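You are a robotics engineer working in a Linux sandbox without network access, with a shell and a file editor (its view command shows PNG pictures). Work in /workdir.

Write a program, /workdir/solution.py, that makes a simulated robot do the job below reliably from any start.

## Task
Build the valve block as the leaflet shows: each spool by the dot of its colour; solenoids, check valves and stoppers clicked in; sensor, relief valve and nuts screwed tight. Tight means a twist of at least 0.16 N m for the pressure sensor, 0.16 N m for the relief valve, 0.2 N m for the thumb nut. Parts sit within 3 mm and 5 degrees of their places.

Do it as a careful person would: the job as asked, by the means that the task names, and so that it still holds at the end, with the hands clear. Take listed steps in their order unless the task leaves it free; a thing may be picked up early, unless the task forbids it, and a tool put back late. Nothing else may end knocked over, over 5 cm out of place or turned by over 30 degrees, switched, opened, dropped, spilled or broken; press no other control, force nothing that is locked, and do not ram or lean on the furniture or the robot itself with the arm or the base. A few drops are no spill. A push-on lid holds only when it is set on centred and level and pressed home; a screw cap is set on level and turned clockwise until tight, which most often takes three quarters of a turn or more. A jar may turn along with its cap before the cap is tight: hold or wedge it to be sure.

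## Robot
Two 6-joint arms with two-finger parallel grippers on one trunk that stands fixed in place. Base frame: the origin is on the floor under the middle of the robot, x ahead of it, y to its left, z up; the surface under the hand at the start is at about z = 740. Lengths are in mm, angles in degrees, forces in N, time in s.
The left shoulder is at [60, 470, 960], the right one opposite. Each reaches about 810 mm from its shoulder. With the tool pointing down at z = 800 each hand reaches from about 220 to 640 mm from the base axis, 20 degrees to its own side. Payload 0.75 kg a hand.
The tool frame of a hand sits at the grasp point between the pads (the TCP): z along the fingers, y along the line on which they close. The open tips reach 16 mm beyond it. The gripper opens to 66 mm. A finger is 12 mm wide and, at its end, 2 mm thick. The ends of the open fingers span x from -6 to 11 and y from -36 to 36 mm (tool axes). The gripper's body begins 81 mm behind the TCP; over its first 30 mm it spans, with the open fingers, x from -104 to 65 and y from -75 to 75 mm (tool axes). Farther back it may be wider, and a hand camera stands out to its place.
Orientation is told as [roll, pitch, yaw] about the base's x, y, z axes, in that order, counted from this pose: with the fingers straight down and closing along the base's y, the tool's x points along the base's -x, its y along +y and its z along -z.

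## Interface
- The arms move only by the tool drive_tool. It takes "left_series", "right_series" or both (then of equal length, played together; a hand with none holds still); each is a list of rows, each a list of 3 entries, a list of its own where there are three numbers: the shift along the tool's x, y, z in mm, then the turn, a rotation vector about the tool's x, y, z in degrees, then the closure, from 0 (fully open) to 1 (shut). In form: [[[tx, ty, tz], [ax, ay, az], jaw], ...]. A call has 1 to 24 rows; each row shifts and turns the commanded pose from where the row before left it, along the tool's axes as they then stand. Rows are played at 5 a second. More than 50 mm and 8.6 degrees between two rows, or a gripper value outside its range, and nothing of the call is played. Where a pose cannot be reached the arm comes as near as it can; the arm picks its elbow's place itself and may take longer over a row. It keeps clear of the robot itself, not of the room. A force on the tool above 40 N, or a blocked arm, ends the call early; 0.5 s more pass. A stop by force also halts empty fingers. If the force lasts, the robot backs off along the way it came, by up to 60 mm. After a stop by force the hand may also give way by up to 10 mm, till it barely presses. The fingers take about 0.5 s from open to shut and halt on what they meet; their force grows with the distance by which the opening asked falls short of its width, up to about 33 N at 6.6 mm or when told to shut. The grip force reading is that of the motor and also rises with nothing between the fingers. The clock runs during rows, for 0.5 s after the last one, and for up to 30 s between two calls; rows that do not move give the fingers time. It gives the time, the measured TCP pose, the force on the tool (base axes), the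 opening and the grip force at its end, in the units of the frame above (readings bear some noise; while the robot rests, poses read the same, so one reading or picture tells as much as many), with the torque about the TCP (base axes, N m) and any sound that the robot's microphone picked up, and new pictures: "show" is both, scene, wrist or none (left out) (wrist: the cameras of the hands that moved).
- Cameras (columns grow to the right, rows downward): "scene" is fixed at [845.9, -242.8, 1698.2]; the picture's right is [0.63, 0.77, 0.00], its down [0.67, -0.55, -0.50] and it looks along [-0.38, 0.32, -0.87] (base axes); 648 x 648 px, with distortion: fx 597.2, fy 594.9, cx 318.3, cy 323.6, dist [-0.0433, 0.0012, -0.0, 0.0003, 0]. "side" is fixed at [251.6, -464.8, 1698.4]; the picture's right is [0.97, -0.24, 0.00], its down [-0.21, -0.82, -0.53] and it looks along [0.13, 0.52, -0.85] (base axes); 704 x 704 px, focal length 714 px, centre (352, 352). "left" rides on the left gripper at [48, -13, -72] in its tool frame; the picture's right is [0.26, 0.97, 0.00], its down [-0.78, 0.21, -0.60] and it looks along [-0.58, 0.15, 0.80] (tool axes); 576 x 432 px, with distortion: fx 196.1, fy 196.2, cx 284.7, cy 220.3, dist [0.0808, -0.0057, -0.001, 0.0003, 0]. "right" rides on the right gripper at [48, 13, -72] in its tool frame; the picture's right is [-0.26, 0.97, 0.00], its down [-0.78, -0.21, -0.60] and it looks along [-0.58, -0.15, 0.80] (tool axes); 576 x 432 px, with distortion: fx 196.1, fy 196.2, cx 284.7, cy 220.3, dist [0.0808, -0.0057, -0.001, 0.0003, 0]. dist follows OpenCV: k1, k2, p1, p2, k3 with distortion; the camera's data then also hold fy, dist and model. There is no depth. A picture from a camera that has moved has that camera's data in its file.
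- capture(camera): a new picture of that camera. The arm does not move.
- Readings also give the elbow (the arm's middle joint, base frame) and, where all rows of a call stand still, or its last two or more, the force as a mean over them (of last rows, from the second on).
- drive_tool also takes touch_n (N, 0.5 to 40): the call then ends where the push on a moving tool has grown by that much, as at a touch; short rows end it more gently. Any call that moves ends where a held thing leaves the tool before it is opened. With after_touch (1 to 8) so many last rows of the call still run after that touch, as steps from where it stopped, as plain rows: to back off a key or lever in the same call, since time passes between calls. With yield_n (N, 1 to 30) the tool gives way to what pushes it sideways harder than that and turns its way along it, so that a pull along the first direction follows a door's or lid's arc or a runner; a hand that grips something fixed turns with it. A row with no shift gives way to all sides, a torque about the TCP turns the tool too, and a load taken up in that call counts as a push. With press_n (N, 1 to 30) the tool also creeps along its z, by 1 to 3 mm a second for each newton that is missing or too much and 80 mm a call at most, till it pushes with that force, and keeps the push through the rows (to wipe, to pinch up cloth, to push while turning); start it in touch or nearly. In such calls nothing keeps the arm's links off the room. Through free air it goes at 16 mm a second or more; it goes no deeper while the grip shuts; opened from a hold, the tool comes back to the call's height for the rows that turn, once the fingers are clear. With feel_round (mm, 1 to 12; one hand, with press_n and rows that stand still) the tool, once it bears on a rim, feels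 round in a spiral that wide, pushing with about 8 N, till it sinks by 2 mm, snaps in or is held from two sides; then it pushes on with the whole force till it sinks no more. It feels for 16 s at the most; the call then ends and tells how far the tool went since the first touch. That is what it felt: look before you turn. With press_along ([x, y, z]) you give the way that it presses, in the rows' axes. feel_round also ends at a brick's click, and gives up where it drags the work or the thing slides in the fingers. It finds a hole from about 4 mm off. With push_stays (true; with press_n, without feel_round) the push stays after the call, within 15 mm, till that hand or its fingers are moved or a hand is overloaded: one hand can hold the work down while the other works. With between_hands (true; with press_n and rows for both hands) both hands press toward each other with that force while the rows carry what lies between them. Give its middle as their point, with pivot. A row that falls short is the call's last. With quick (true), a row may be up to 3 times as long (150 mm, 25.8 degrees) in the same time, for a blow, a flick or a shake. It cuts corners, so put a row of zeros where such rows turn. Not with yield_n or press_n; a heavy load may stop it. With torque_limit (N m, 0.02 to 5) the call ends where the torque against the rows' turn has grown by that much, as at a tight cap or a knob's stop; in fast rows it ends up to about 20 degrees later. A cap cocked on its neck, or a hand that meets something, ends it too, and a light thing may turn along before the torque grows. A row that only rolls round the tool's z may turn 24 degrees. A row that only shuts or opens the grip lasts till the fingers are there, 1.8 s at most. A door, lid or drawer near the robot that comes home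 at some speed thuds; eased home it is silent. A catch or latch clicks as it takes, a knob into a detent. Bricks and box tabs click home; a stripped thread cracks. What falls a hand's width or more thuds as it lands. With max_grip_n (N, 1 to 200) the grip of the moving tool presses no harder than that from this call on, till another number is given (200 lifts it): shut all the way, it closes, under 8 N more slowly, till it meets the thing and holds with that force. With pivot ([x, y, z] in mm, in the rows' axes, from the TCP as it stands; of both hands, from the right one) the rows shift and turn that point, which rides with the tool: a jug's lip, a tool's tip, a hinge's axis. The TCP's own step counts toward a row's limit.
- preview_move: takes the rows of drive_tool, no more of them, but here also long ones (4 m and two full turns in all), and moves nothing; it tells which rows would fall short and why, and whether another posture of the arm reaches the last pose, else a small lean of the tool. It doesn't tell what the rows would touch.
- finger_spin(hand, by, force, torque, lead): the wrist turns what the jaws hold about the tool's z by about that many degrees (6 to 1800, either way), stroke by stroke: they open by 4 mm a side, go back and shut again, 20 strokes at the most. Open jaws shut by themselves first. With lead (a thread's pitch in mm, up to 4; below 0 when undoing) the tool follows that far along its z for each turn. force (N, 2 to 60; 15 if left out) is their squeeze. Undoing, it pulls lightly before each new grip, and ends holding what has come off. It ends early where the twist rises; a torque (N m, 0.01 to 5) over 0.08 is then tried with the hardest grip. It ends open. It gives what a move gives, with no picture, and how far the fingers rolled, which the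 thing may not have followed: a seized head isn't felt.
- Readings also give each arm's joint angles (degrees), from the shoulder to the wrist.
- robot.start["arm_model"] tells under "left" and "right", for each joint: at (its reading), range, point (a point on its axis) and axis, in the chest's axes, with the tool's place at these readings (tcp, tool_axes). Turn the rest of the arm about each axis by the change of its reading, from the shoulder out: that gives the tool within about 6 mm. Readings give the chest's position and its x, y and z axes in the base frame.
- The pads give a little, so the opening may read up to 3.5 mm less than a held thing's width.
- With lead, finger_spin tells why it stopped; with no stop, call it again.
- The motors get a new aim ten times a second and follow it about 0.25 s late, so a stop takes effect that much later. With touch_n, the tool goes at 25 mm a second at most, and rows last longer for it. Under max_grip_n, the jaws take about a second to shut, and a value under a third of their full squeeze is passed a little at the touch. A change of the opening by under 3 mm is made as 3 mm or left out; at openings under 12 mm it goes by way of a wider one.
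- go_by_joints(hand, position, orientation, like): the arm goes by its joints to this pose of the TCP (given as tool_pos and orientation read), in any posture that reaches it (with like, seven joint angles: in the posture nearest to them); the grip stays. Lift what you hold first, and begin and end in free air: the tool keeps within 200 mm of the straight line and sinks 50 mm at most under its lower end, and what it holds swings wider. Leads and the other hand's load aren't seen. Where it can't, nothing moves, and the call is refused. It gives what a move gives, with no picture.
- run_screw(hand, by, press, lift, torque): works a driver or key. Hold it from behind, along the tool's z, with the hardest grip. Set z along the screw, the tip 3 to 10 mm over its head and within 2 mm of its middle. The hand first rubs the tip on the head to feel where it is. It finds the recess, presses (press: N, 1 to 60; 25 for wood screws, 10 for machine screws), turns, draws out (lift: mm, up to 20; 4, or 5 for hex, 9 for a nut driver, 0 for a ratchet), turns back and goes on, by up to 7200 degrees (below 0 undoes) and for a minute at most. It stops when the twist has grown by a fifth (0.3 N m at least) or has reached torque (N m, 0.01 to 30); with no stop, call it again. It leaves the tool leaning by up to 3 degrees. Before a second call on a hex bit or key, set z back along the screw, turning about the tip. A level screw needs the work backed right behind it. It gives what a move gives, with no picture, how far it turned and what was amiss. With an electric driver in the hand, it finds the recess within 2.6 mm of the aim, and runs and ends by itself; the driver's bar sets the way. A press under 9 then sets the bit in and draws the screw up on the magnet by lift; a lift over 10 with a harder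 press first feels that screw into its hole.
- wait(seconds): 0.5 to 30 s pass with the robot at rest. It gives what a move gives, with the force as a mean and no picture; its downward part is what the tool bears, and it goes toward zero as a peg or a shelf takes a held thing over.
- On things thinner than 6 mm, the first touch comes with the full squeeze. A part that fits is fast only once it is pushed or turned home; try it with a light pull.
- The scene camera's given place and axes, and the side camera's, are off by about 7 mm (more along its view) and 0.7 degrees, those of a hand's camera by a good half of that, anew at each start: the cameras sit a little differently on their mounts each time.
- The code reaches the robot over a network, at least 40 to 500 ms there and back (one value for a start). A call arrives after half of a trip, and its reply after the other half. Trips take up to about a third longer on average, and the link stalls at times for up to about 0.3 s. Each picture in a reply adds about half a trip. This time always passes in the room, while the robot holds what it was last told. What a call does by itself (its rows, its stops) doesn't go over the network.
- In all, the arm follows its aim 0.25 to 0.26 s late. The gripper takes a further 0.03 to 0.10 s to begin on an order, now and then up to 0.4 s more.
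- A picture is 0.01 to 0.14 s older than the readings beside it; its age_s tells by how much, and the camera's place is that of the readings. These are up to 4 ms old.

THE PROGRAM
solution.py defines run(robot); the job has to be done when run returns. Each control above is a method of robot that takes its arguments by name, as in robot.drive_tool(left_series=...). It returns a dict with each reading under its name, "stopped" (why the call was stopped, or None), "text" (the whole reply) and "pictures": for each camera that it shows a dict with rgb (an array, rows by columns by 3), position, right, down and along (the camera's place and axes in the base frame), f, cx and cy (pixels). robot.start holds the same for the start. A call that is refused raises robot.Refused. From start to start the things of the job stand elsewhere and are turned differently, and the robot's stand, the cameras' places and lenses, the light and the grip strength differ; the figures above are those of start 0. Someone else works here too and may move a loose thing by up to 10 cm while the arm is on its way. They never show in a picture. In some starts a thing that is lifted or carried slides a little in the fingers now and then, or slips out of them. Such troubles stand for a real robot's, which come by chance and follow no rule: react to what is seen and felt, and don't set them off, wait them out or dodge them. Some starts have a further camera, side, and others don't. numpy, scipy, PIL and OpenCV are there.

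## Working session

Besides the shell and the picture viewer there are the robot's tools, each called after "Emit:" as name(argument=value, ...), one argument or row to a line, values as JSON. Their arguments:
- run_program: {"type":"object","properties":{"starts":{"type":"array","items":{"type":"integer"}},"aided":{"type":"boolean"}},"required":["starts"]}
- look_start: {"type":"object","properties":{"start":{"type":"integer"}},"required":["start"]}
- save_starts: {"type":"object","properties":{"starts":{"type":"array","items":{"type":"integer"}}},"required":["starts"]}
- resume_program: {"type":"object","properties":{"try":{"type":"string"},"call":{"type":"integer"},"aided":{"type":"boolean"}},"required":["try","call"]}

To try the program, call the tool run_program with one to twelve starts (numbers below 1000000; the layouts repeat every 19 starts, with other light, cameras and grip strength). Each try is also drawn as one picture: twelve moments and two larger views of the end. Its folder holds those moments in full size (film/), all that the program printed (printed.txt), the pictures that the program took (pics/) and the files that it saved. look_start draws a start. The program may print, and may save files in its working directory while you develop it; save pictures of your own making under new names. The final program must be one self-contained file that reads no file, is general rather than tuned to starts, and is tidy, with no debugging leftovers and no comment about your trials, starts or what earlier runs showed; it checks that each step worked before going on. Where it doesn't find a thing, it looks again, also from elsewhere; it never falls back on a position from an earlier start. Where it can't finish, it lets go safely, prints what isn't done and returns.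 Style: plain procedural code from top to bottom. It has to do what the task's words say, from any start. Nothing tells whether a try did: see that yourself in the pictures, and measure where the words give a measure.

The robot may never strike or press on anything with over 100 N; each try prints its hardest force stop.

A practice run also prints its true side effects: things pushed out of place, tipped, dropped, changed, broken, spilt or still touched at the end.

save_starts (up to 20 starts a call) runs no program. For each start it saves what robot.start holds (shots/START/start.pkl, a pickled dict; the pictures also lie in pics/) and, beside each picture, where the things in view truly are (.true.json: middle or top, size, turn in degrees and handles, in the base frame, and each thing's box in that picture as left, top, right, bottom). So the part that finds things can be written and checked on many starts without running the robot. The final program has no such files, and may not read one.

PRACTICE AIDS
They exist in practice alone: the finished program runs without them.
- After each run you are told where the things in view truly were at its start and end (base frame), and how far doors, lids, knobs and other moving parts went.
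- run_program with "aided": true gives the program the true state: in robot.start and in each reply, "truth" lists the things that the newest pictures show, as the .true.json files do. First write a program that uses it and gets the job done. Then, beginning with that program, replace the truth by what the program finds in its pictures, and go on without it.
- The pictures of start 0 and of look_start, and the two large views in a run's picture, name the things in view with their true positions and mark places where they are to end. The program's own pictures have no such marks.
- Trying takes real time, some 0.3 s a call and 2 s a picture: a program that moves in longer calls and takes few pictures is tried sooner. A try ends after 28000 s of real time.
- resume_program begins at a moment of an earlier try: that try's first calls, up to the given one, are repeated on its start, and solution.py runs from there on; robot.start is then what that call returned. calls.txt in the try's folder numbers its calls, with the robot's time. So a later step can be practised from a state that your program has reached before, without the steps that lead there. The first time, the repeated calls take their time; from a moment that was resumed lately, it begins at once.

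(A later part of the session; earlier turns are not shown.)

```bash
cd /workdir && cat src/50_plan.py src/55_looking.py src/60_handling.py
```

```text
# ---------------------------------------------------------------- planning the grasps

CRAMPED = np.array([np.inf, 8.0, 4.5, 2.2, 0.8, 0.0, 0.0, 0.0])
HOVER = 45.0
REGRASP_COST = 9.0


def thickness_between(kind, p, axis):
    """The width at which the fingers meet a part that lies in their middle plane."""
    if kind == "strap":
        return 2 * stack(kind)[2][0]
    face = np.array([(x, 0, z) for z in np.arange(15, -40, -2.0)
                     for x in np.linspace(*(np.interp(z, FINGER[:, 0], FINGER[:, k]) for k in (1, 2)), 9)]) - p
    low, high, radii, _ = stack(kind)
    along = (face @ axis)[:, None]
    room = (radii ** 2 - (face ** 2).sum(1, keepdims=True) + along ** 2) * (along > low) * (along < high)
    return 2 * np.sqrt(max(room.max(), 0))


def grasps(kind):
    """The ways to hold a part, in the tool frame. The usual ones grip it where it can be fitted from."""
    key = ("grasps", kind)
    if key not in STATE:
        rows, (depth, *heights) = [], GRIPS[kind]
        for height in heights:
            for less, play in ((0, 9.0), (3 * (depth < 9), 6.5), (12 - depth, 6.5)):
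                for axis in about(1, -np.arange(-180, 180, 7.5)) @ -UP:
                    p = np.array([3.5, 0, depth + less]) - (height - half_length(kind)) * axis
                    width, usual = thickness_between(kind, p, axis), (height == heights[0] or kind == "strap") and depth + less < 12
                    cost = 0.3 * less + (play < 9) + 2 * (height != heights[0]) + 3 * (depth + less >= 12)
                    rows.append((p, axis, [0, 1, 0], width, width + play, cost, usual))
        for side in (1, -1) if half_length(kind) < 30 else ():
            length = 2 * half_length(kind)
            rows += [([x, 0, depth], [0, side, 0], [1, 0, 0], length, length + 8, 4 + abs(x - 3.5), False)
                     for depth in (7, 9.5) for x in (0, 3.5, 7)]
        STATE[key] = dict(zip(("p", "axis", "across", "width", "opening", "cost", "usual"), map(np.array, zip(*rows))))
    return STATE[key]


def grasp(kind, index):
    return {"kind": kind, **{name: column[index] for name, column in grasps(kind).items()}}


def tool_for(held, p, axis, line):
    """The tool pose that puts a held part at a place and along an axis, with the grasp's cross line along a given line."""
    line = unit(line - axis * (line * axis).sum(-1, keepdims=True))
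    axes = (np.stack([axis + 0 * line, line, cross(axis + 0 * line, line)], -1)
            @ np.stack([held["axis"], held["across"], cross(held["axis"], held["across"])], -2))
    return p - apply(axes, held["p"]), axes


def way_in(axes):
    """The steepest line along which the open fingers pass by what lies between them."""
    return unit(UP - axes[..., 1] * axes[..., 2:, 1])


def cross_lines(kind, axis, exact):
    """The lines square to a part's axis along which it may be gripped."""
    rolls = np.arange(0, 360, 7.5 if exact else 20)
    if abs(axis[2]) < 0.7:
        rolls = np.add.outer([0.0, 180.0], np.arange(-50, 51, 10) if exact else [-20, 0, 20]).ravel()
    rolls = np.radians([0, 180] if kind == "strap" else rolls)
    u, v = square_to(axis)
    return np.outer(np.cos(rolls), u) + np.outer(np.sin(rolls), v)


def tool_cost(hand, p, axes, rise, opening, maps, floor):
    """How awkward tool poses are that are reached from above: infinite where they can't be had."""
    q = posture(hand, p, axes)
    good = np.nonzero(slack(hand, q) > 0)[0]
    room = np.full(len(q), -1.0)
    room[good] = np.minimum(slack(hand, q[good]), slack(hand, posture(hand, p[good] + way_in(axes[good]) * rise, axes[good])))
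    cost = np.where(room > 0, np.maximum(14 - room, 0) / 5 + np.maximum(25 - q[:, 4], 0) / 8 + np.abs(q[:, 3]) / 70 + np.abs(q[:, 5]) / 250
                    + (angle_between(axes[:, :, 2], -UP) / 35) ** 2 + np.abs(axes[:, 2, 1]) * 6, np.inf)
    good = np.nonzero(room > 0)[0]
    if maps is not None and len(good):
        fingers = (finger_points(0) + opening[good, None, None, None] * np.array([[[0, 0.5, 0]], [[0, -0.5, 0]]])).reshape(len(good), -1, 3)
        fingers = (p[good, None] + fingers @ back(axes[good])).astype(np.float32)
        free = (fingers[..., 2] > height_at(maps[..., 0], fingers) - 0.8).all(1)
        cost[good[~free]], good, fingers = np.inf, good[free], fingers[free]
        if len(good):
            fingers[..., 2] = np.maximum(fingers[..., 2], floor + 9.5)
            body = arm_clearance(hand, maps, q[good], np.zeros((0, 3)))
            margin = np.minimum(np.maximum(clearance(maps, fingers), 0), np.where(body < 8, body * 0.6, body))
            cost[good] += CRAMPED[np.searchsorted(MARGINS, margin, side="right")]
    return cost


def loosened(held, axis, slip):
    """Grasps in which the closing fingers are to swing a part round by some degrees and to shift it by some mm, and its axis then."""
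    swing, shift = slip
    return ({**held, "p": held["p"] + [0, shift, 0], "opening": held["opening"] + 0.7 * abs(swing) + 2 * abs(shift)},
            about(2, swing) @ axis)


def grasp_costs(kind, places, axis, wanted, maps=None, rise=HOVER, slip=(0, 0)):
    """For a part at some places: the cost of each wanted grasp by each hand, and its cross line."""
    table, axis = loosened(grasps(kind), axis, slip)
    lines, wanted = cross_lines(kind, axis, maps is not None), wanted & (table["opening"] <= FULL_OPENING)
    shift, axes = tool_for({name: table[name][:, None] for name in ("p", "axis", "across")}, np.zeros(3), axis, lines[None])
    kept = np.nonzero((axes[..., 2, 2] < -0.5) & (np.abs(axes[..., 2, 1]) < 0.6) & wanted[:, None])
    p, axes = (places[:, None] + shift[kept]).reshape(-1, 3), np.tile(axes[kept], (len(places), 1, 1))
    opening = np.tile(table["opening"][kept[0]], len(places))
    costs = np.full((len(places), 2) + shift.shape[:2], np.inf, np.float32)
    floor = height_at(STATE["heights"], places[0] + ring(4) * 4).min()
    for k, hand in enumerate(SIDE):
        costs[:, k][:, kept[0], kept[1]] = tool_cost(hand, p, axes, rise, opening, maps, floor).reshape(len(places), -1)
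    return costs.min(-1) + table["cost"] / 2, lines[costs.argmin(-1)]


def pick_costs(part, maps, freedom):
    """For each hand and grasp: the cost of taking a part up, the cross line, and the slip as the fingers close."""
    kind, table = part["kind"], grasps(part["kind"])
    slips = [(0, 0)]
    if freedom > 2 and kind != "strap":
        slips += [(0, 7), (0, -7), (0, 14), (0, -14), (0, 21), (0, -21)]
        if abs(part["axis"][2]) < 0.3:
            slips += [(swing * a, shift * b) for swing, shift in ((15, 0), (30, 0), (43, 0), (15, 9), (30, 4)) for a in (1, -1) for b in (1, -1)]
    slips = np.array(list(dict.fromkeys(slips)))
    middle = (np.abs(((table["p"] - [3.5, 0, 9]) * table["axis"]).sum(1)) < 14) & (table["axis"][:, 1] == 0)
    costs, lines = (np.concatenate(column) for column in zip(*(
        grasp_costs(kind, part["p"][None], part["axis"], (table["usual"] | (freedom > 1)) & (middle | (slip[0] == 0)), maps, slip=slip)
        for slip in slips)))
    costs = costs + (np.abs(slips) @ [0.11, 0.25] + 2 * slips.any(1))[:, None, None]
    best = costs.argmin(0)
    return costs.min(0) + part.get("failed", 0), np.take_along_axis(lines, best[None, ..., None], 0)[0], slips[best]


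def seat(kind, x, y):
    """A part as it is to sit in the block."""
    half = STRAP_THICKNESS / 2 if kind == "strap" else half_length(kind)
    axis = about(2, STATE["fixture"]["block"][3])[:, 1] if kind == "strap" else UP
    return {"kind": kind, "p": on_fixture("block", [x, y, FITS[kind][2] + half]), "axis": axis}


def raised_to(seat, height):
    """The middle of a part that stands over its seat with its lower end at some height over the block's top."""
    return seat["p"] + UP * (height - FITS[seat["kind"]][2])


def seat_costs(seat, maps):
    kind, (meets, let_go, _) = seat["kind"], FITS[seat["kind"]]
    costs, lines = grasp_costs(kind, raised_to(seat, let_go)[None], seat["axis"], grasps(kind)["usual"], maps, meets - let_go + 28)
    return costs[0], lines[0]


def free_places(kind, maps, near):
    """Places on the mat with room for a part and the fingers, the nearest to a point first."""
    low, high = STATE["bench"]
    xs, ys = np.arange(low[0] + 55, STATE["fixture"]["block"][0] + 60, 14), np.arange(low[1] + 55, high[1] - 55, 14)
    grid = np.stack(np.meshgrid(xs, ys, [TABLE_Z]), -1).reshape(-1, 3)
    around = np.vstack([ring(8) * 12, ring(16) * (half_length(kind) + 10)]) + UP * 9.5
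    grid = grid[clearance(maps, grid[:, None] + around) >= MARGINS[-1]]
    places = np.zeros((0, 3))
    for place in grid[np.argsort(np.linalg.norm(grid[:, :2] - near[:2], axis=1))]:
        if len(places) < 40 and np.linalg.norm(places - place, axis=1).min(initial=99) > 50:
            places = np.vstack([places, place])
    return places


def stations(kind, maps, near, wanted):
    """Poses in which a part can be put down to be gripped anew, with a first guess at the costs of the grasps there."""
    places, poses, costs = free_places(kind, maps, near), [], [np.zeros((0, 2, len(wanted)))]
    for axis in [UP] * (kind != "check valve") + list(ring(12)) if len(places) else []:
        middles = places + UP * (half_length(kind) if axis[2] else stack(kind)[2].max())
        poses += [{"kind": kind, "p": p, "axis": axis} for p in middles]
        costs.append(grasp_costs(kind, middles, axis, wanted)[0] + 1.5)
    return poses, np.concatenate(costs)


def plan_move(part, seats, freedom, to_seat=True):
    """The next move of a part toward one of some seats. Freedom 1 allows ways over the table, 2 any grasp, 3 slips."""
    kind, maps, usual = part["kind"], obstacles(part), grasps(part["kind"])["usual"]
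    source, source_lines, slips = pick_costs(part, maps, freedom)
    ends, onward = list(seats), np.zeros(len(seats))
    costs, lines = (list(column) for column in zip(*(seat_costs(seat, maps) for seat in seats)))
    costs, wanted = np.array(costs), usual | (source.min(0) < source.min() + 4)
    if freedom and kind != "strap" and np.isfinite(source).any():
        poses, guessed = stations(kind, obstacles(), (part["p"] + seats[0]["p"]) / 2, wanted)
        ends, lines, costs = ends + poses, lines + [None] * len(poses), np.concatenate([costs, guessed])
        onward = np.append(onward, np.full(len(poses), np.inf))
    barred = np.where((np.arange(len(ends)) < len(seats))[:, None, None] & (slips.any(-1) | (not to_seat)), np.inf, 0)
    for _ in range(40):
        rests = [onward]
        for _ in range(2):
            holding = (costs + rests[-1][:, None, None]).min(0)
            rests.append(np.minimum(onward, (costs + holding).min((1, 2)) + REGRASP_COST))
        chain, start = [], source + barred
        for rest in rests[::-1]:
            options = start + costs + rest[:, None, None]
            chain.append((options.min(),) + np.unravel_index(options.argmin(), options.shape))
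            start = costs[chain[-1][1]]
            if chain[-1][1] < len(seats):
                break
        vague = [end for _, end, _, _ in chain if lines[end] is None]
        if not vague or not np.isfinite(chain[0][0]):
            break
        for end in vague:
            costs[end], lines[end] = (a[0] for a in grasp_costs(kind, ends[end]["p"][None], ends[end]["axis"], wanted, maps))
    total, end, hand, index = chain[0]
    if not np.isfinite(total) or lines[end] is None:
        return {"cost": np.inf}
    return {"cost": total, "part": part, "hand": list(SIDE)[hand], "grasp": index, "slip": slips[hand, index], "end": ends[end],
            "to seat": end < len(seats), "line": source_lines[hand, index], "end line": lines[end][hand, index],
            "pick cost": source[hand, index]}


def best_move(parts, seats):
    """The best move of any of some parts; more freedom is taken only where the moves without it are awkward."""
    best = {"cost": np.inf}
    for freedom, enough in enumerate((REGRASP_COST + 6, REGRASP_COST + 14, REGRASP_COST + 20, np.inf)):
        best = min([best] + [plan_move(part, seats, freedom) for part in parts], key=lambda move: move["cost"])
        if best["cost"] < enough:
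            break
    return best


# ---------------------------------------------------------------- looking with the hands

def park(hand):
    goal = posture(hand, np.array([300.0, SIDE[hand] * 560, 1020]), tool_axes(0))
    if np.abs(joints_now(hand) - goal).max() > 5:
        travel(hand, goal, obstacles())


def take_turn(hand):
    """Gets the other arm out of the way."""
    for other in SIDE:
        if other != hand:
            park(other)


def hand_view(hand, reply):
    return make_view(reply["pictures"][hand], hand)


def look_postures(hand, target, maps, distances):
    """Postures in free air from which a hand's camera sees a place ahead of the open fingers, and where the camera is then."""
    yaw, pitch, distance = (a.ravel() for a in np.meshgrid(np.arange(-180, 180, 15.0), np.arange(-50, 51, 10.0), distances))
    axes = np.concatenate([tool_axes(yaw, pitch)] + [tool_axes(yaw, pitch * 0.5) @ about(0, roll) for roll in (-25, 25)])
    eye = target - apply(axes, np.tile(distance, 3)[:, None] * (MOUNT_AXES[hand] @ unit([0, -0.5, 1])))
    q = posture(hand, eye - axes @ MOUNT_PLACE[hand], axes)
    good = np.nonzero((slack(hand, q) > 3) & (q[:, 4] > 20) & (eye[:, 2] - target[2] > 0.5 * np.tile(distance, 3)))[0]
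    good = good[in_sight(maps[..., 0], target + UP * 4, eye[good])]
    if len(good):
        good = good[arm_clearance(hand, maps, q[good], finger_points(FULL_OPENING)[:, ::2]) >= MARGINS[-1]]
    return q[good], eye[good]


def look_from_aside(hand, part, next_q):
    """A picture of a part that adds the most to the one from the next posture."""
    q, eye = look_postures(hand, part["p"], obstacles(part), (150, 190, 240))
    if not len(q):
        return []
    toward, other = eye - part["p"], camera_pose(hand, next_q, ARM[hand]["error"] * np.repeat([0, 1], 6))[0] - part["p"]
    cost = (np.maximum(50 - angle_between(toward, other), 0) + np.linalg.norm(toward, axis=1) / 4 + np.abs(q - next_q).max(1) / 6
            + np.abs(angle_between(toward, part["axis"]) - 90) / 3)
    return [hand_view(hand, travel(hand, q[cost.argmin()], obstacles(), 2, "wrist"))]


def measure(part, views):
    others = [other for other in STATE["loose"] + STATE["fitted"] if other is not part]
    views = [free_pixels(view, others) for view in views]
    new = climb(part["kind"], part["p"][None], part["axis"][None], views, (2, 1.5, 1, 0.5))
    new = refine(new, views)
    if abs(new["axis"][2]) > 0.97:
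        new["axis"] = UP * np.sign(new["axis"][2])
    return new


# ---------------------------------------------------------------- taking up and putting down

def height_over(hand, p):
    return pose_now(hand)[0][2] - p[2]


def grasp_pose(move):
    """The grasp of a move with the tool pose for it, from where the part is now thought to be."""
    part = move["part"]
    held, axis = loosened(grasp(part["kind"], move["grasp"]), part["axis"], move["slip"])
    return (held,) + tool_for(held, part["p"], axis, move["line"])


def sink(hand, p, axes, way):
    """Goes the last bit down to a tool pose. Gives the height at which the tool stays over it."""
    above = max(height_over(hand, p), 1.0) / way[2]
    steer(hand, postures(hand, p + way * np.outer([0.7, 0.4, 0.2, 0.07, 0], above), axes))
    extra = 0.0
    for _ in range(2):
        if height_over(hand, p) > 0.8:
            extra += min(height_over(hand, p), 2.5)
            steer(hand, postures(hand, (p - UP * extra)[None], axes))
    return height_over(hand, p)


def withdraw(hand, height=HOVER, **options):
    """Lifts the tool clear of what lies between the fingers."""
    p, axes = pose_now(hand)
    path = posture(hand, p + way_in(axes) * np.outer([0.05, 0.12, 0.25, 0.45, 0.7, 1], height), axes)
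    path = path[~np.isnan(path).any(1)]
    return steer(hand, path if len(path) else [joints_now(hand) - [0, 5, 0, 0, 0, 0]], **options)


def still_held(hand):
    if ARM[hand]["width"] < ARM[hand]["held"]["grip"] - 2.5:
        raise Trouble("the %s slipped out of the fingers" % ARM[hand]["held"]["kind"])


def take_up(move):
    """Looks closely at a part, grips it and lifts it. Tells whether the move still holds after the look."""
    hand, part = move["hand"], move["part"]
    take_turn(hand)
    held, p, axes = grasp_pose(move)
    hover = postures(hand, p + way_in(axes) * HOVER, axes)
    ARM[hand]["jaw"] = 0.0
    views = look_from_aside(hand, part, hover)
    views.append(hand_view(hand, travel(hand, hover, obstacles(), 2, "wrist")))
    new = measure(part, views)
    shifted = np.linalg.norm(new["p"] - part["p"]) > 5 or angle_between(new["axis"], part["axis"]) > 10
    part.update(p=new["p"], axis=new["axis"])
    if shifted:
        return False
    held, p, axes = grasp_pose(move)
    ARM[hand]["jaw"] = closure(held["opening"])
    home_in(hand, p + way_in(axes) * 16, axes, GRIP_POINT, 1.0)
    if sink(hand, p, axes, way_in(axes)) > 3.5:
        withdraw(hand)
        raise Trouble("the fingers did not get down beside the " + part["kind"])
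    p, axes = pose_now(hand)
    set_opening(hand, 0, 3, show="wrist")
    if not any(move["slip"]) and not held["axis"][1]:
        held.update(p=axes.T @ (part["p"] - p) * [1, 0, 1], axis=unit(axes.T @ part["axis"] * [1, 0, 1]))
    ARM[hand]["held"] = {**held, "p": held["p"] * [1, 0, 1], "grip": ARM[hand]["width"]}
    STATE["loose"] = [other for other in STATE["loose"] if other is not part]
    if ARM[hand]["width"] < 3:
        raise Trouble("the fingers closed on nothing")
    withdraw(hand)
    still_held(hand)
    return True


def let_go(hand, **options):
    relax(hand)
    set_opening(hand, ARM[hand]["held"]["width"] + 7.5, 3)
    ARM[hand]["held"] = None
    return withdraw(hand, **options)


def lower(hand, p, axes, goal, most, step=4.0):
    """Leads the tool straight down to a height over p, pushing harder where it is held up. Ends at a click. Gives the height."""
    force, height, began = 0.0, height_over(hand, p), STATE["time"]
    while force <= most and height > goal and STATE["click"] <= began:
        aim = np.linspace(height, max(height - step, goal - 2), 3)[1:]
        if steer(hand, postures(hand, p + np.outer(aim, UP), axes), push=force)["stopped"]:
            break
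        gone, height = height - height_over(hand, p), height_over(hand, p)
        force = force + 4 if gone < 1 else force if gone < 3 else 0.0
    return height_over(hand, p)


def put_down(move):
    hand, end = move["hand"], move["end"]
    p, axes = tool_for(ARM[hand]["held"], end["p"], end["axis"], move["end line"])
    travel(hand, postures(hand, p + UP * HOVER, axes), obstacles())
    steer(hand, postures(hand, p + np.outer([30, 18, 11, 7], UP), axes))
    still_held(hand)
    lower(hand, p, axes, -5, 0, 3.5)
    STATE["loose"].append(dict(end))
    let_go(hand)


# ---------------------------------------------------------------- fitting

def feel_for_hole(hand, p, axes, force):
    """Lets the arm feel round for a hole. Gives the place p, shifted to where it found one."""
    relax(hand)
    play(hand, [], 3, press_n=force, feel_round=4, press_along=(axes.T @ -UP).tolist())
    set_order(hand, ARM[hand]["read"] - ARM[hand]["lag"].mean(0))
    return np.append(pose_now(hand)[0][:2], p[2])


def put_in(move):
    """Brings the held part over its seat and leads it in."""
    hand, seat, held = move["hand"], move["end"], ARM[move["hand"]]["held"]
    kind, (meets, release, _) = seat["kind"], FITS[seat["kind"]]
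    p, axes = tool_for(held, raised_to(seat, 0), seat["axis"], move["end line"])
    travel(hand, postures(hand, p + UP * (meets + 28), axes), obstacles())
    tip = held["p"] - held["axis"] * half_length(kind) * (kind != "strap")
    home_in(hand, p + UP * (meets + 4), axes, tip, 0.6)
    play(hand, [], 1, "wrist")
    still_held(hand)
    began, entry = STATE["time"], max(meets - 4.5, release + 1)
    if lower(hand, p, axes, entry, 8) > entry + 1.5 and STATE["click"] <= began:
        p = feel_for_hole(hand, p, axes, 10)
    if kind in CLICKING and STATE["click"] <= began:
        lower(hand, p, axes, release - 4, 32, 5)
    elif kind not in CLICKING:
        lower(hand, p, axes, release + 1, 8, 7)
    STATE["fitted"].append({**seat, "p": raised_to(seat, max(height_over(hand, p), FITS[kind][2])) if kind in SCREWING else seat["p"]})
    return let_go(hand, rest=2, show="wrist")


def turning_grasp(part):
    """The hand, grasp and cross lines, in clockwise order, for the longest easy stroke round an upright part."""
    kind, maps, best = part["kind"], obstacles(part), (np.inf,)
    table, lines = grasps(kind), ring(48)[::-1]
    for index in np.nonzero(table["usual"] & (table["axis"][:, 2] < -0.85) & (table["cost"] == 0))[0]:
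        held = grasp(kind, index)
        held["p"] = held["p"] - [3.5, 0, 0]
        p, axes = tool_for(held, part["p"], UP, lines)
        for hand in SIDE:
            costs = tool_cost(hand, p, axes, 25, np.full(len(p), held["width"] + 7.5), maps, STATE["fixture"]["block"][2])
            q = posture(hand, p, axes)
            for count in (24, 20, 16, 13, 10, 8, 6):
                runs = (np.arange(len(p))[:, None] + np.arange(count)) % len(p)
                smooth = np.nan_to_num(np.abs(np.diff(q[runs], axis=1)), nan=99).max((1, 2)) < 25
                total = np.where(smooth, costs[runs].max(1) + 60 / count + abs(held["axis"][0]) * 12, np.inf)
                if total.min() < best[0]:
                    best = (total.min(), hand, held, lines[runs[total.argmin()]])
    if not np.isfinite(best[0]):
        raise Trouble("no hand can turn the " + kind)
    return best[1:]


def screw_tight(part, seat):
    """Turns a part clockwise, stroke by stroke, till the twist stops two strokes running."""
    hand, held, lines = turning_grasp(part)
    take_turn(hand)
    opening, tight, turned = held["width"] + 7.5, 0, 0.0
    p, axes = tool_for(held, part["p"], UP, lines)
    ARM[hand]["jaw"] = closure(opening)
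    travel(hand, postures(hand, p[0] + UP * HOVER, axes[0]), obstacles())
    home_in(hand, p[0] + UP * 20, axes[0], GRIP_POINT, 0.8)
    sink(hand, p[0], axes[0], UP)
    while tight < 2 and turned < 5400:
        set_opening(hand, 0, 2)
        down = np.linspace(0.5, 2.0, len(p))[:, None] * UP
        path = postures(hand, p - down, axes)
        reply = steer(hand, path[1:], torque_limit=TIGHTENING_TORQUE)
        reached = np.abs(path - joints_now(hand)).max(1).argmin()
        turned += 7.5 * reached
        tight = tight + 1 if reply["stopped"] else 0
        part["p"] = np.append(part["p"][:2], max(part["p"][2] - 7.5 * reached / 360 * 1.5, seat["p"][2]))
        p, axes = tool_for(held, part["p"], UP, lines)
        set_opening(hand, opening, 2, show="wrist")
        if tight < 2:
            steer(hand, postures(hand, p[:reached][::-1], axes[:reached][::-1]) if reached else path[:1])
    withdraw(hand, rest=2, show="wrist")
```

```bash
cd /workdir && cat dev/devbase.py dev/trace.py dev/e6.py dev/e3.py mk.py build.py
```

```text
import sys, time, pickle, traceback
sys.path.insert(0, '/workdir/dev')
from rec import Rec
np.set_printoptions(precision=2, suppress=True, linewidth=170)
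LOG = open('log.txt', 'w', buffering=1)
def log(*a): print('[%d|%.0f]' % (STATE['robot'].n, STATE.get('time', 0)), *a, file=LOG)
def swing0(hand, q, rest=2, show='none', **kw):
    return play(hand, [q - ARM[hand]['error'][:6]], rest, show, **kw)
def look_q(hand, target, dist, yaw, pitch, row=110):
    axes = tool_axes(yaw, pitch); d = unit([0, (row - 220) / 200, 1]) @ MOUNT_AXES[hand].T
    p = target - apply(axes, d * dist + MOUNT_PLACE[hand] + ARM[hand]['error'][6:9])
    return posture(hand, p, axes), p
def snap(hand, q):
    r = swing0(hand, q, 2, 'wrist'); return make_view(r['pictures'][hand], hand)
def park0(hand): swing0(hand, posture(hand, np.array([300., SIDE[hand] * 560, 1020]), tool_axes(0)), 0)
def dev_cal(hands=SIDE, count=7):
    for h in SIDE: park0(h)
    vs = [make_view(call('capture', camera=c)['pictures'][c], c) for c in STATE['camera error']]
    for n in FIXTURES: STATE['fixture'][n] = max((find_fixture(v, n) for v in vs), key=lambda a: a[0])[1]
    for v in vs:
        for n in FIXTURES: log(v['camera'], n, sight(v, n, 3))
    log(calibrate(), STATE['fixture'])
    for h in hands:
        yaw, pitch, di = [a.ravel() for a in np.meshgrid(np.arange(-180, 180, 15.), np.arange(-40, 41, 10.), [200, 260])]
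        Q = []
        for n in ('block', 'short tray' if h == 'left' else 'long tray'):
            q, p = look_q(h, STATE['fixture'][n][:3], di[:, None], yaw, pitch)
            ok = (slack(h, q) > 6) & (p[:, 2] > 895) & (p[:, 0] < STATE['fixture']['block'][0] + 90) & (np.abs(q[:, 5]) < 130); q = q[ok]
            w = np.array([1, 2, 1, 1, 1, .5]); ch = [q[np.abs(q[:, 3:] - [0, 80, 0]).sum(1).argmin()]]
            for k in range(count - 3 if n == 'block' else 1):
                ch.append(q[np.min([np.linalg.norm((q - c) * w, axis=1) for c in ch], 0).argmax()])
            Q += ch
        first = Q.pop(0); Q = [first] + sorted(Q, key=lambda q: q[5])
        for k, q in enumerate(Q):
            v = snap(h, q); t = time.time()
            ok = [sight(v, n, 10 if k < 1 else 5 if k < 4 else 3) for n in FIXTURES if in_picture(v, project(v, STATE['fixture'][n][:3]), 20)]
            m = calibrate(); log(h, q.round(), ok, m[-2:], ARM[h]['error'], time.time() - t)
        park0(h)
    log(STATE['fixture'], m)
def run(robot):
    begin(Rec(robot))
    try: experiment()
    except Exception: traceback.print_exc(); traceback.print_exc(file=LOG)
# dev only: logs the handling steps
import functools
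def tru(r):
    B = STATE['fixture'].get('block')
    if B is None or not r.get('truth'): return
    B0 = np.array([round((B[0] - 48) / 50) * 50 + 45, round(B[1] / 50) * 50, 797.])
    STATE['truth'] = [(NAMES.get(t['name'], t['name']), on_fixture('block', np.array(t['centre']) - B0), t['tilt'], t['yaw']) for t in r['truth']]
    return True
NAMES = {'shift solenoid': 'solenoid', 'oil strainer': 'strainer', 'port stopper': 'stopper', 'thumb nut': 'nut', 'pressure sensor': 'sensor', 'retaining strap': 'strap'}
def vs_truth(kind, p):
    c = [t for t in STATE.get('truth', []) if t[0] == kind and np.linalg.norm(t[1] - p) < 40]
    if not c: return 'no truth'
    t = min(c, key=lambda t: np.linalg.norm(t[1] - p)); return 'true-mine %s tilt %d yaw %d' % ((t[1] - p).round(1), t[2], t[3])
DEPTH = [0]
def short(a):
    if isinstance(a, dict):
        if 'hand' in a and 'grasp' in a:
            g = grasp(a['part']['kind'], a['grasp']); return '<%s %s %s b%.0f%s%s cost %.0f/%.0f -> %s %s>' % (a['hand'], g['kind'], a['part']['p'].round(), np.degrees(np.arctan2(g['axis'][0], -g['axis'][2])), 'E' if g['axis'][1] else '' if g['usual'] else '*', a['slip'] if a['slip'].any() else '', a['pick cost'], a['cost'], 'seat' if a['to seat'] else 'table', a['end']['p'].round())
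        if 'kind' in a: return '<%s %s %s%s>' % (a['kind'], a['p'].round(1), a['axis'].round(2), ' sh %.2f' % a['share'] if 'share' in a else '')
        return ''
    if isinstance(a, np.ndarray): return str(a.round(1)) if a.size < 7 else ''
    if isinstance(a, (float, np.floating)): return '%.1f' % a
    if isinstance(a, (list, tuple)): return '[%s]' % ' '.join(map(short, a)) if len(a) < 5 else '[%d]' % len(a)
    return str(a)
def traced(name):
    f = globals()[name]
    def g(*a, **k):
        log(' ' * DEPTH[0] + name, *[s for s in map(short, a) if s]); DEPTH[0] += 1; STATE['robot'].note = dict(STATE['robot'].note, **{name: 1})
        try: r = f(*a, **k)
        except Trouble as e: log(' ' * DEPTH[0] + 'TROUBLE', e); raise
        finally: DEPTH[0] -= 1
        if short(r) and r is not None: log(' ' * DEPTH[0] + ' =', short(r), vs_truth(r['kind'], r['p']) if isinstance(r, dict) and 'kind' in r else '')
        return r
    globals()[name] = g
_call = call
def call(control, **k):
    hand = k.get('hand') or ('left' if 'left_series' in k else 'right' if 'right_series' in k else None)
    if hand and k.get('show', 'none') != 'none': STATE['robot'].note = dict(STATE['robot'].note, held=ARM[hand]['held'], error=ARM[hand]['error'], loose=[{n: p[n] for n in ('kind', 'p', 'axis')} for p in STATE['loose']], fitted=[{n: p[n] for n in ('kind', 'p', 'axis')} for p in STATE['fitted']])
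    r = _call(control, **k); fresh = tru(r)
    if hand:
        a = ARM[hand]; P, A = pose_now(hand); p, x = tool_pose(hand, a['aim']); B = STATE['fixture'].get('block', np.zeros(4)); h = a['held']
        ex = {n: v for n, v in r.items() if not n.startswith(('left', 'right', 'chest')) and n not in ('text', 'pictures', 'truth', 'time', 'stopped')}
        log(' ' * DEPTH[0] + '.', hand[0], len(k.get(hand + '_series', [])), (P - B[:3]).round(1), 'miss', (P - p).round(1), 'F', a['force'].round(), 'Tz %.2f' % (a['torque'] @ -A[:, 2]), 'w', a['width'], str(r['stopped'])[:90] if r['stopped'] else '', ex or '',
            vs_truth(h['kind'], P + A @ h['p']) if fresh and h else vs_truth(STATE['fitted'][-1]['kind'], STATE['fitted'][-1]['p']) if fresh and STATE['fitted'] and np.linalg.norm(STATE['fitted'][-1]['p'] - P) < 90 else '')
    return r
for _n in 'take_up put_down put_in measure sink lower feel_for_hole let_go screw_tight turning_grasp home_in'.split(): traced(_n)
import os
def checkpoint(name):
    pickle.dump((STATE['robot'].n + STATE.get('n0', 0), ARM, {k: v for k, v in STATE.items() if k != 'robot' and not isinstance(k, tuple) and k != 'colour table'}), open('/workdir/ck/%s.pkl' % name, 'wb'))
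    print('checkpoint', name, STATE['robot'].n + STATE.get('n0', 0))
def restore(name):
    n, A, S = pickle.load(open('/workdir/ck/%s.pkl' % name, 'rb')); ARM.update(A); STATE.update(S); STATE['n0'] = n
    for h in SIDE:
        if 'aim' not in ARM[h]: ARM[h]['lag'] = LAG.copy(); set_order(h, ARM[h]['order'])
def do(kind, xy):
    seats = [seat(kind, *a) for a in xy]
    for k in range(4 * len(xy)):
        parts = [p for p in STATE['loose'] if p['kind'] == kind]
        if not seats or not parts: break
        m = best_move(parts, seats)
        if not np.isfinite(m['cost']): log('NO MOVE', kind); break
        if not take_up(m): continue
        if m['to seat']:
            put_in(m); seats = [s for s in seats if s is not m['end']]
            if kind in SCREWING: screw_tight(STATE['fitted'][-1], m['end'])
        else: put_down(m)
def experiment():
    restore('s2')
    for p in STATE['loose']:
        if p['kind'] == 'relief valve': p['axis'] = UP
    do('solenoid', [(22, y) for y in (22, -22, -66)]); checkpoint('s7')
    do('strap', [(22, 0)]); checkpoint('s8')
import sys, time, pickle, traceback
sys.path.insert(0, '/workdir/dev')
from rec import Rec
np.set_printoptions(precision=2, suppress=True, linewidth=170)
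LOG = open('log.txt', 'w', buffering=1)
def log(*a): print('[%d|%.0f]' % (STATE['robot'].n, STATE.get('time', 0)), *a, file=LOG)
def swing0(hand, q, rest=2, show='none', **kw):
    return play(hand, [q - ARM[hand]['error'][:6]], rest, show, **kw)
def look_q(hand, target, dist, yaw, pitch, row=110):
    axes = tool_axes(yaw, pitch); d = unit([0, (row - 220) / 200, 1]) @ MOUNT_AXES[hand].T
    p = target - apply(axes, d * dist + MOUNT_PLACE[hand] + ARM[hand]['error'][6:9])
    return posture(hand, p, axes), p
def snap(hand, q):
    r = swing0(hand, q, 2, 'wrist'); return make_view(r['pictures'][hand], hand)
def park0(hand): swing0(hand, posture(hand, np.array([300., SIDE[hand] * 560, 1020]), tool_axes(0)), 0)
def dev_cal(hands=SIDE, count=7):
    for h in SIDE: park0(h)
    vs = [make_view(call('capture', camera=c)['pictures'][c], c) for c in STATE['camera error']]
    for n in FIXTURES: STATE['fixture'][n] = max((find_fixture(v, n) for v in vs), key=lambda a: a[0])[1]
    for v in vs:
        for n in FIXTURES: log(v['camera'], n, sight(v, n, 3))
    log(calibrate(), STATE['fixture'])
    for h in hands:
        yaw, pitch, di = [a.ravel() for a in np.meshgrid(np.arange(-180, 180, 15.), np.arange(-40, 41, 10.), [200, 260])]
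        Q = []
        for n in ('block', 'short tray' if h == 'left' else 'long tray'):
            q, p = look_q(h, STATE['fixture'][n][:3], di[:, None], yaw, pitch)
            ok = (slack(h, q) > 6) & (p[:, 2] > 895) & (p[:, 0] < STATE['fixture']['block'][0] + 90) & (np.abs(q[:, 5]) < 130); q = q[ok]
            w = np.array([1, 2, 1, 1, 1, .5]); ch = [q[np.abs(q[:, 3:] - [0, 80, 0]).sum(1).argmin()]]
            for k in range(count - 3 if n == 'block' else 1):
                ch.append(q[np.min([np.linalg.norm((q - c) * w, axis=1) for c in ch], 0).argmax()])
            Q += ch
        first = Q.pop(0); Q = [first] + sorted(Q, key=lambda q: q[5])
        for k, q in enumerate(Q):
            v = snap(h, q); t = time.time()
            ok = [sight(v, n, 10 if k < 1 else 5 if k < 4 else 3) for n in FIXTURES if in_picture(v, project(v, STATE['fixture'][n][:3]), 20)]
            m = calibrate(); log(h, q.round(), ok, m[-2:], ARM[h]['error'], time.time() - t)
        park0(h)
    log(STATE['fixture'], m)
def run(robot):
    begin(Rec(robot))
    try: experiment()
    except Exception: traceback.print_exc(); traceback.print_exc(file=LOG)

def finger_mask(view):
    m = np.zeros(view['rgb'].shape[:2], np.uint8); p, axes = tool_pose(view['camera'], view['read'] + ARM[view['camera']]['error'][:6])
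    for f in finger_points(view['width']):
        f = f[f[:, 2] > -65]
        cv2.fillConvexPoly(m, cv2.convexHull(project(view, p + f @ axes.T).astype(np.int32)), 1)
    return cv2.dilate(m, np.ones((9, 9)))
def euler(axes): return Rotation.from_matrix(axes @ TOOL_DOWN).as_euler('xyz', degrees=True).tolist()
def experiment():
    R = STATE['robot']; lags = []
    global play
    play0 = play
    def play(hand, orders, rest=0, show='none', **kw):
        before = ARM[hand]['order'].copy(); r = play0(hand, orders, rest, show, **kw)
        lags.append((hand, before, ARM[hand]['order'].copy(), ARM[hand]['read'].copy(), rest, r['stopped'])); return r
    for h in SIDE:
        p, axes = tool_pose(h, ARM[h]['read'] + [0, -2, 0, 0, 0, 0]); ARM[h]['order'] = ARM[h]['read'] + [0, -2, 0, 0, 0, 0]
        call('go_by_joints', hand=h, position=p.tolist(), orientation=euler(axes))
    views = []
    global make_view
    mv0 = make_view
    def make_view(p, c):
        v = mv0(p, c); views.append(v); return v
    dev_cal()
    for v in views: place_view(v)
    B = STATE['fixture']['block']; maps = grown(height_map() + 0); 
    spots = np.stack(np.meshgrid(np.arange(max(B[0] - 250, 200), B[0] + 290, 40), np.arange(B[1] - 620, B[1] + 621, 40), [755.]), -1).reshape(-1, 3)
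    spots = spots[(np.abs(spots[:, :2] - B[:2]) > [48, 110]).any(1)]
    def quality(p, axes, v, mask):
        d = spots - p[:, None]; uv = pixels(v, d @ axes); dist = np.linalg.norm(d, axis=2)
        ok = in_picture(v, uv, 15) & (sample(mask, uv, 1) == 0) & (d[..., 2] < -0.5 * dist)
        at = spots - d * ((B[2] + 5 - spots[:, 2]) / -d[..., 2])[..., None]
        ok &= (np.abs(at[..., :2] - B[:2]) > [48, 110]).any(-1)
        return 0.6 * ok * np.clip((480 - dist) / 220, 0, 1)
    hv = {h: [v for v in views if v['camera'] == h] for h in SIDE}; mask = {h: cv2.dilate(finger_mask(hv[h][0]), np.ones((21, 21))) for h in SIDE}
    miss = np.ones(len(spots))
    for h in SIDE:
        for v in hv[h]: miss *= 1 - quality(v['p'][None], v['axes'][None], v, mask[h])[0]
    C = {}
    for h in SIDE:
        g = np.stack(np.meshgrid(np.arange(240, 700, 70.), np.arange(-100, 720, 90.) * SIDE[h], [915.], np.arange(-180, 180, 45.), [-25, 0, 20]), -1).reshape(-1, 5)
        q = posture(h, g[:, :3], tool_axes(g[:, 3], g[:, 4])); q = q[(slack(h, q) > 5) & (np.abs(q[:, 5]) < 110)]
        q = q[arm_clearance(h, maps, q, finger_points(66)) >= 18]
        p, axes = camera_pose(h, q - ARM[h]['error'][:6], ARM[h]['error']); C[h] = (q, quality(p, axes, hv[h][0], mask[h]))
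    chosen = {h: [] for h in SIDE}
    for k in range(12):
        gain, h, i = max(((C[h][1] @ miss ** 2).max(), h, (C[h][1] @ miss ** 2).argmax()) for h in SIDE)
        log('cover', gain, h, C[h][0][i], np.mean(miss > .3))
        if gain < 4: break
        chosen[h].append(C[h][0][i]); miss *= 1 - C[h][1][i]
    for h in SIDE:
        while chosen[h]:
            i = np.argmin([np.abs(q - joints_now(h)).max() for q in chosen[h]]); q = chosen[h].pop(i)
            path = joints_now(h) + np.linspace(0, 1, 30)[:, None] * (q - joints_now(h))
            if arm_clearance(h, maps, path, finger_points(66)).min() < 12 or tool_pose(h, path)[0][:, 2].min() < 880: park0(h)
            v = snap(h, q)
            ok = [sight(v, n, 1) for n in FIXTURES if in_picture(v, project(v, STATE['fixture'][n][:3]), 20)]; log(h, ok)
        park0(h)
    log(calibrate(), STATE['fixture'])
    pickle.dump((ARM, {k: v for k, v in STATE.items() if k != 'robot'}), open('cal.pkl', 'wb')); pickle.dump(lags, open('lags.pkl', 'wb'))
    print('cpu', time.process_time())
import sys,subprocess
open('/workdir/dev/_tmp.py','w').write(''.join(open('/workdir/dev/'+f).read()+'\n' for f in ['devbase.py','trace.py',sys.argv[1]]))
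subprocess.run(['python3','build.py','dev/_tmp.py'])
import glob,sys
body=''.join(open(f).read() for f in sorted(glob.glob('/workdir/src/*.py'))).rstrip()+'\n'
open('/workdir/dev/sol.py','w').write(body)
if len(sys.argv)>1:
    extra='' if sys.argv[1]=='final' else '\n\n'+open(sys.argv[1]).read()
    open('/workdir/solution.py','w').write(body+extra)
```

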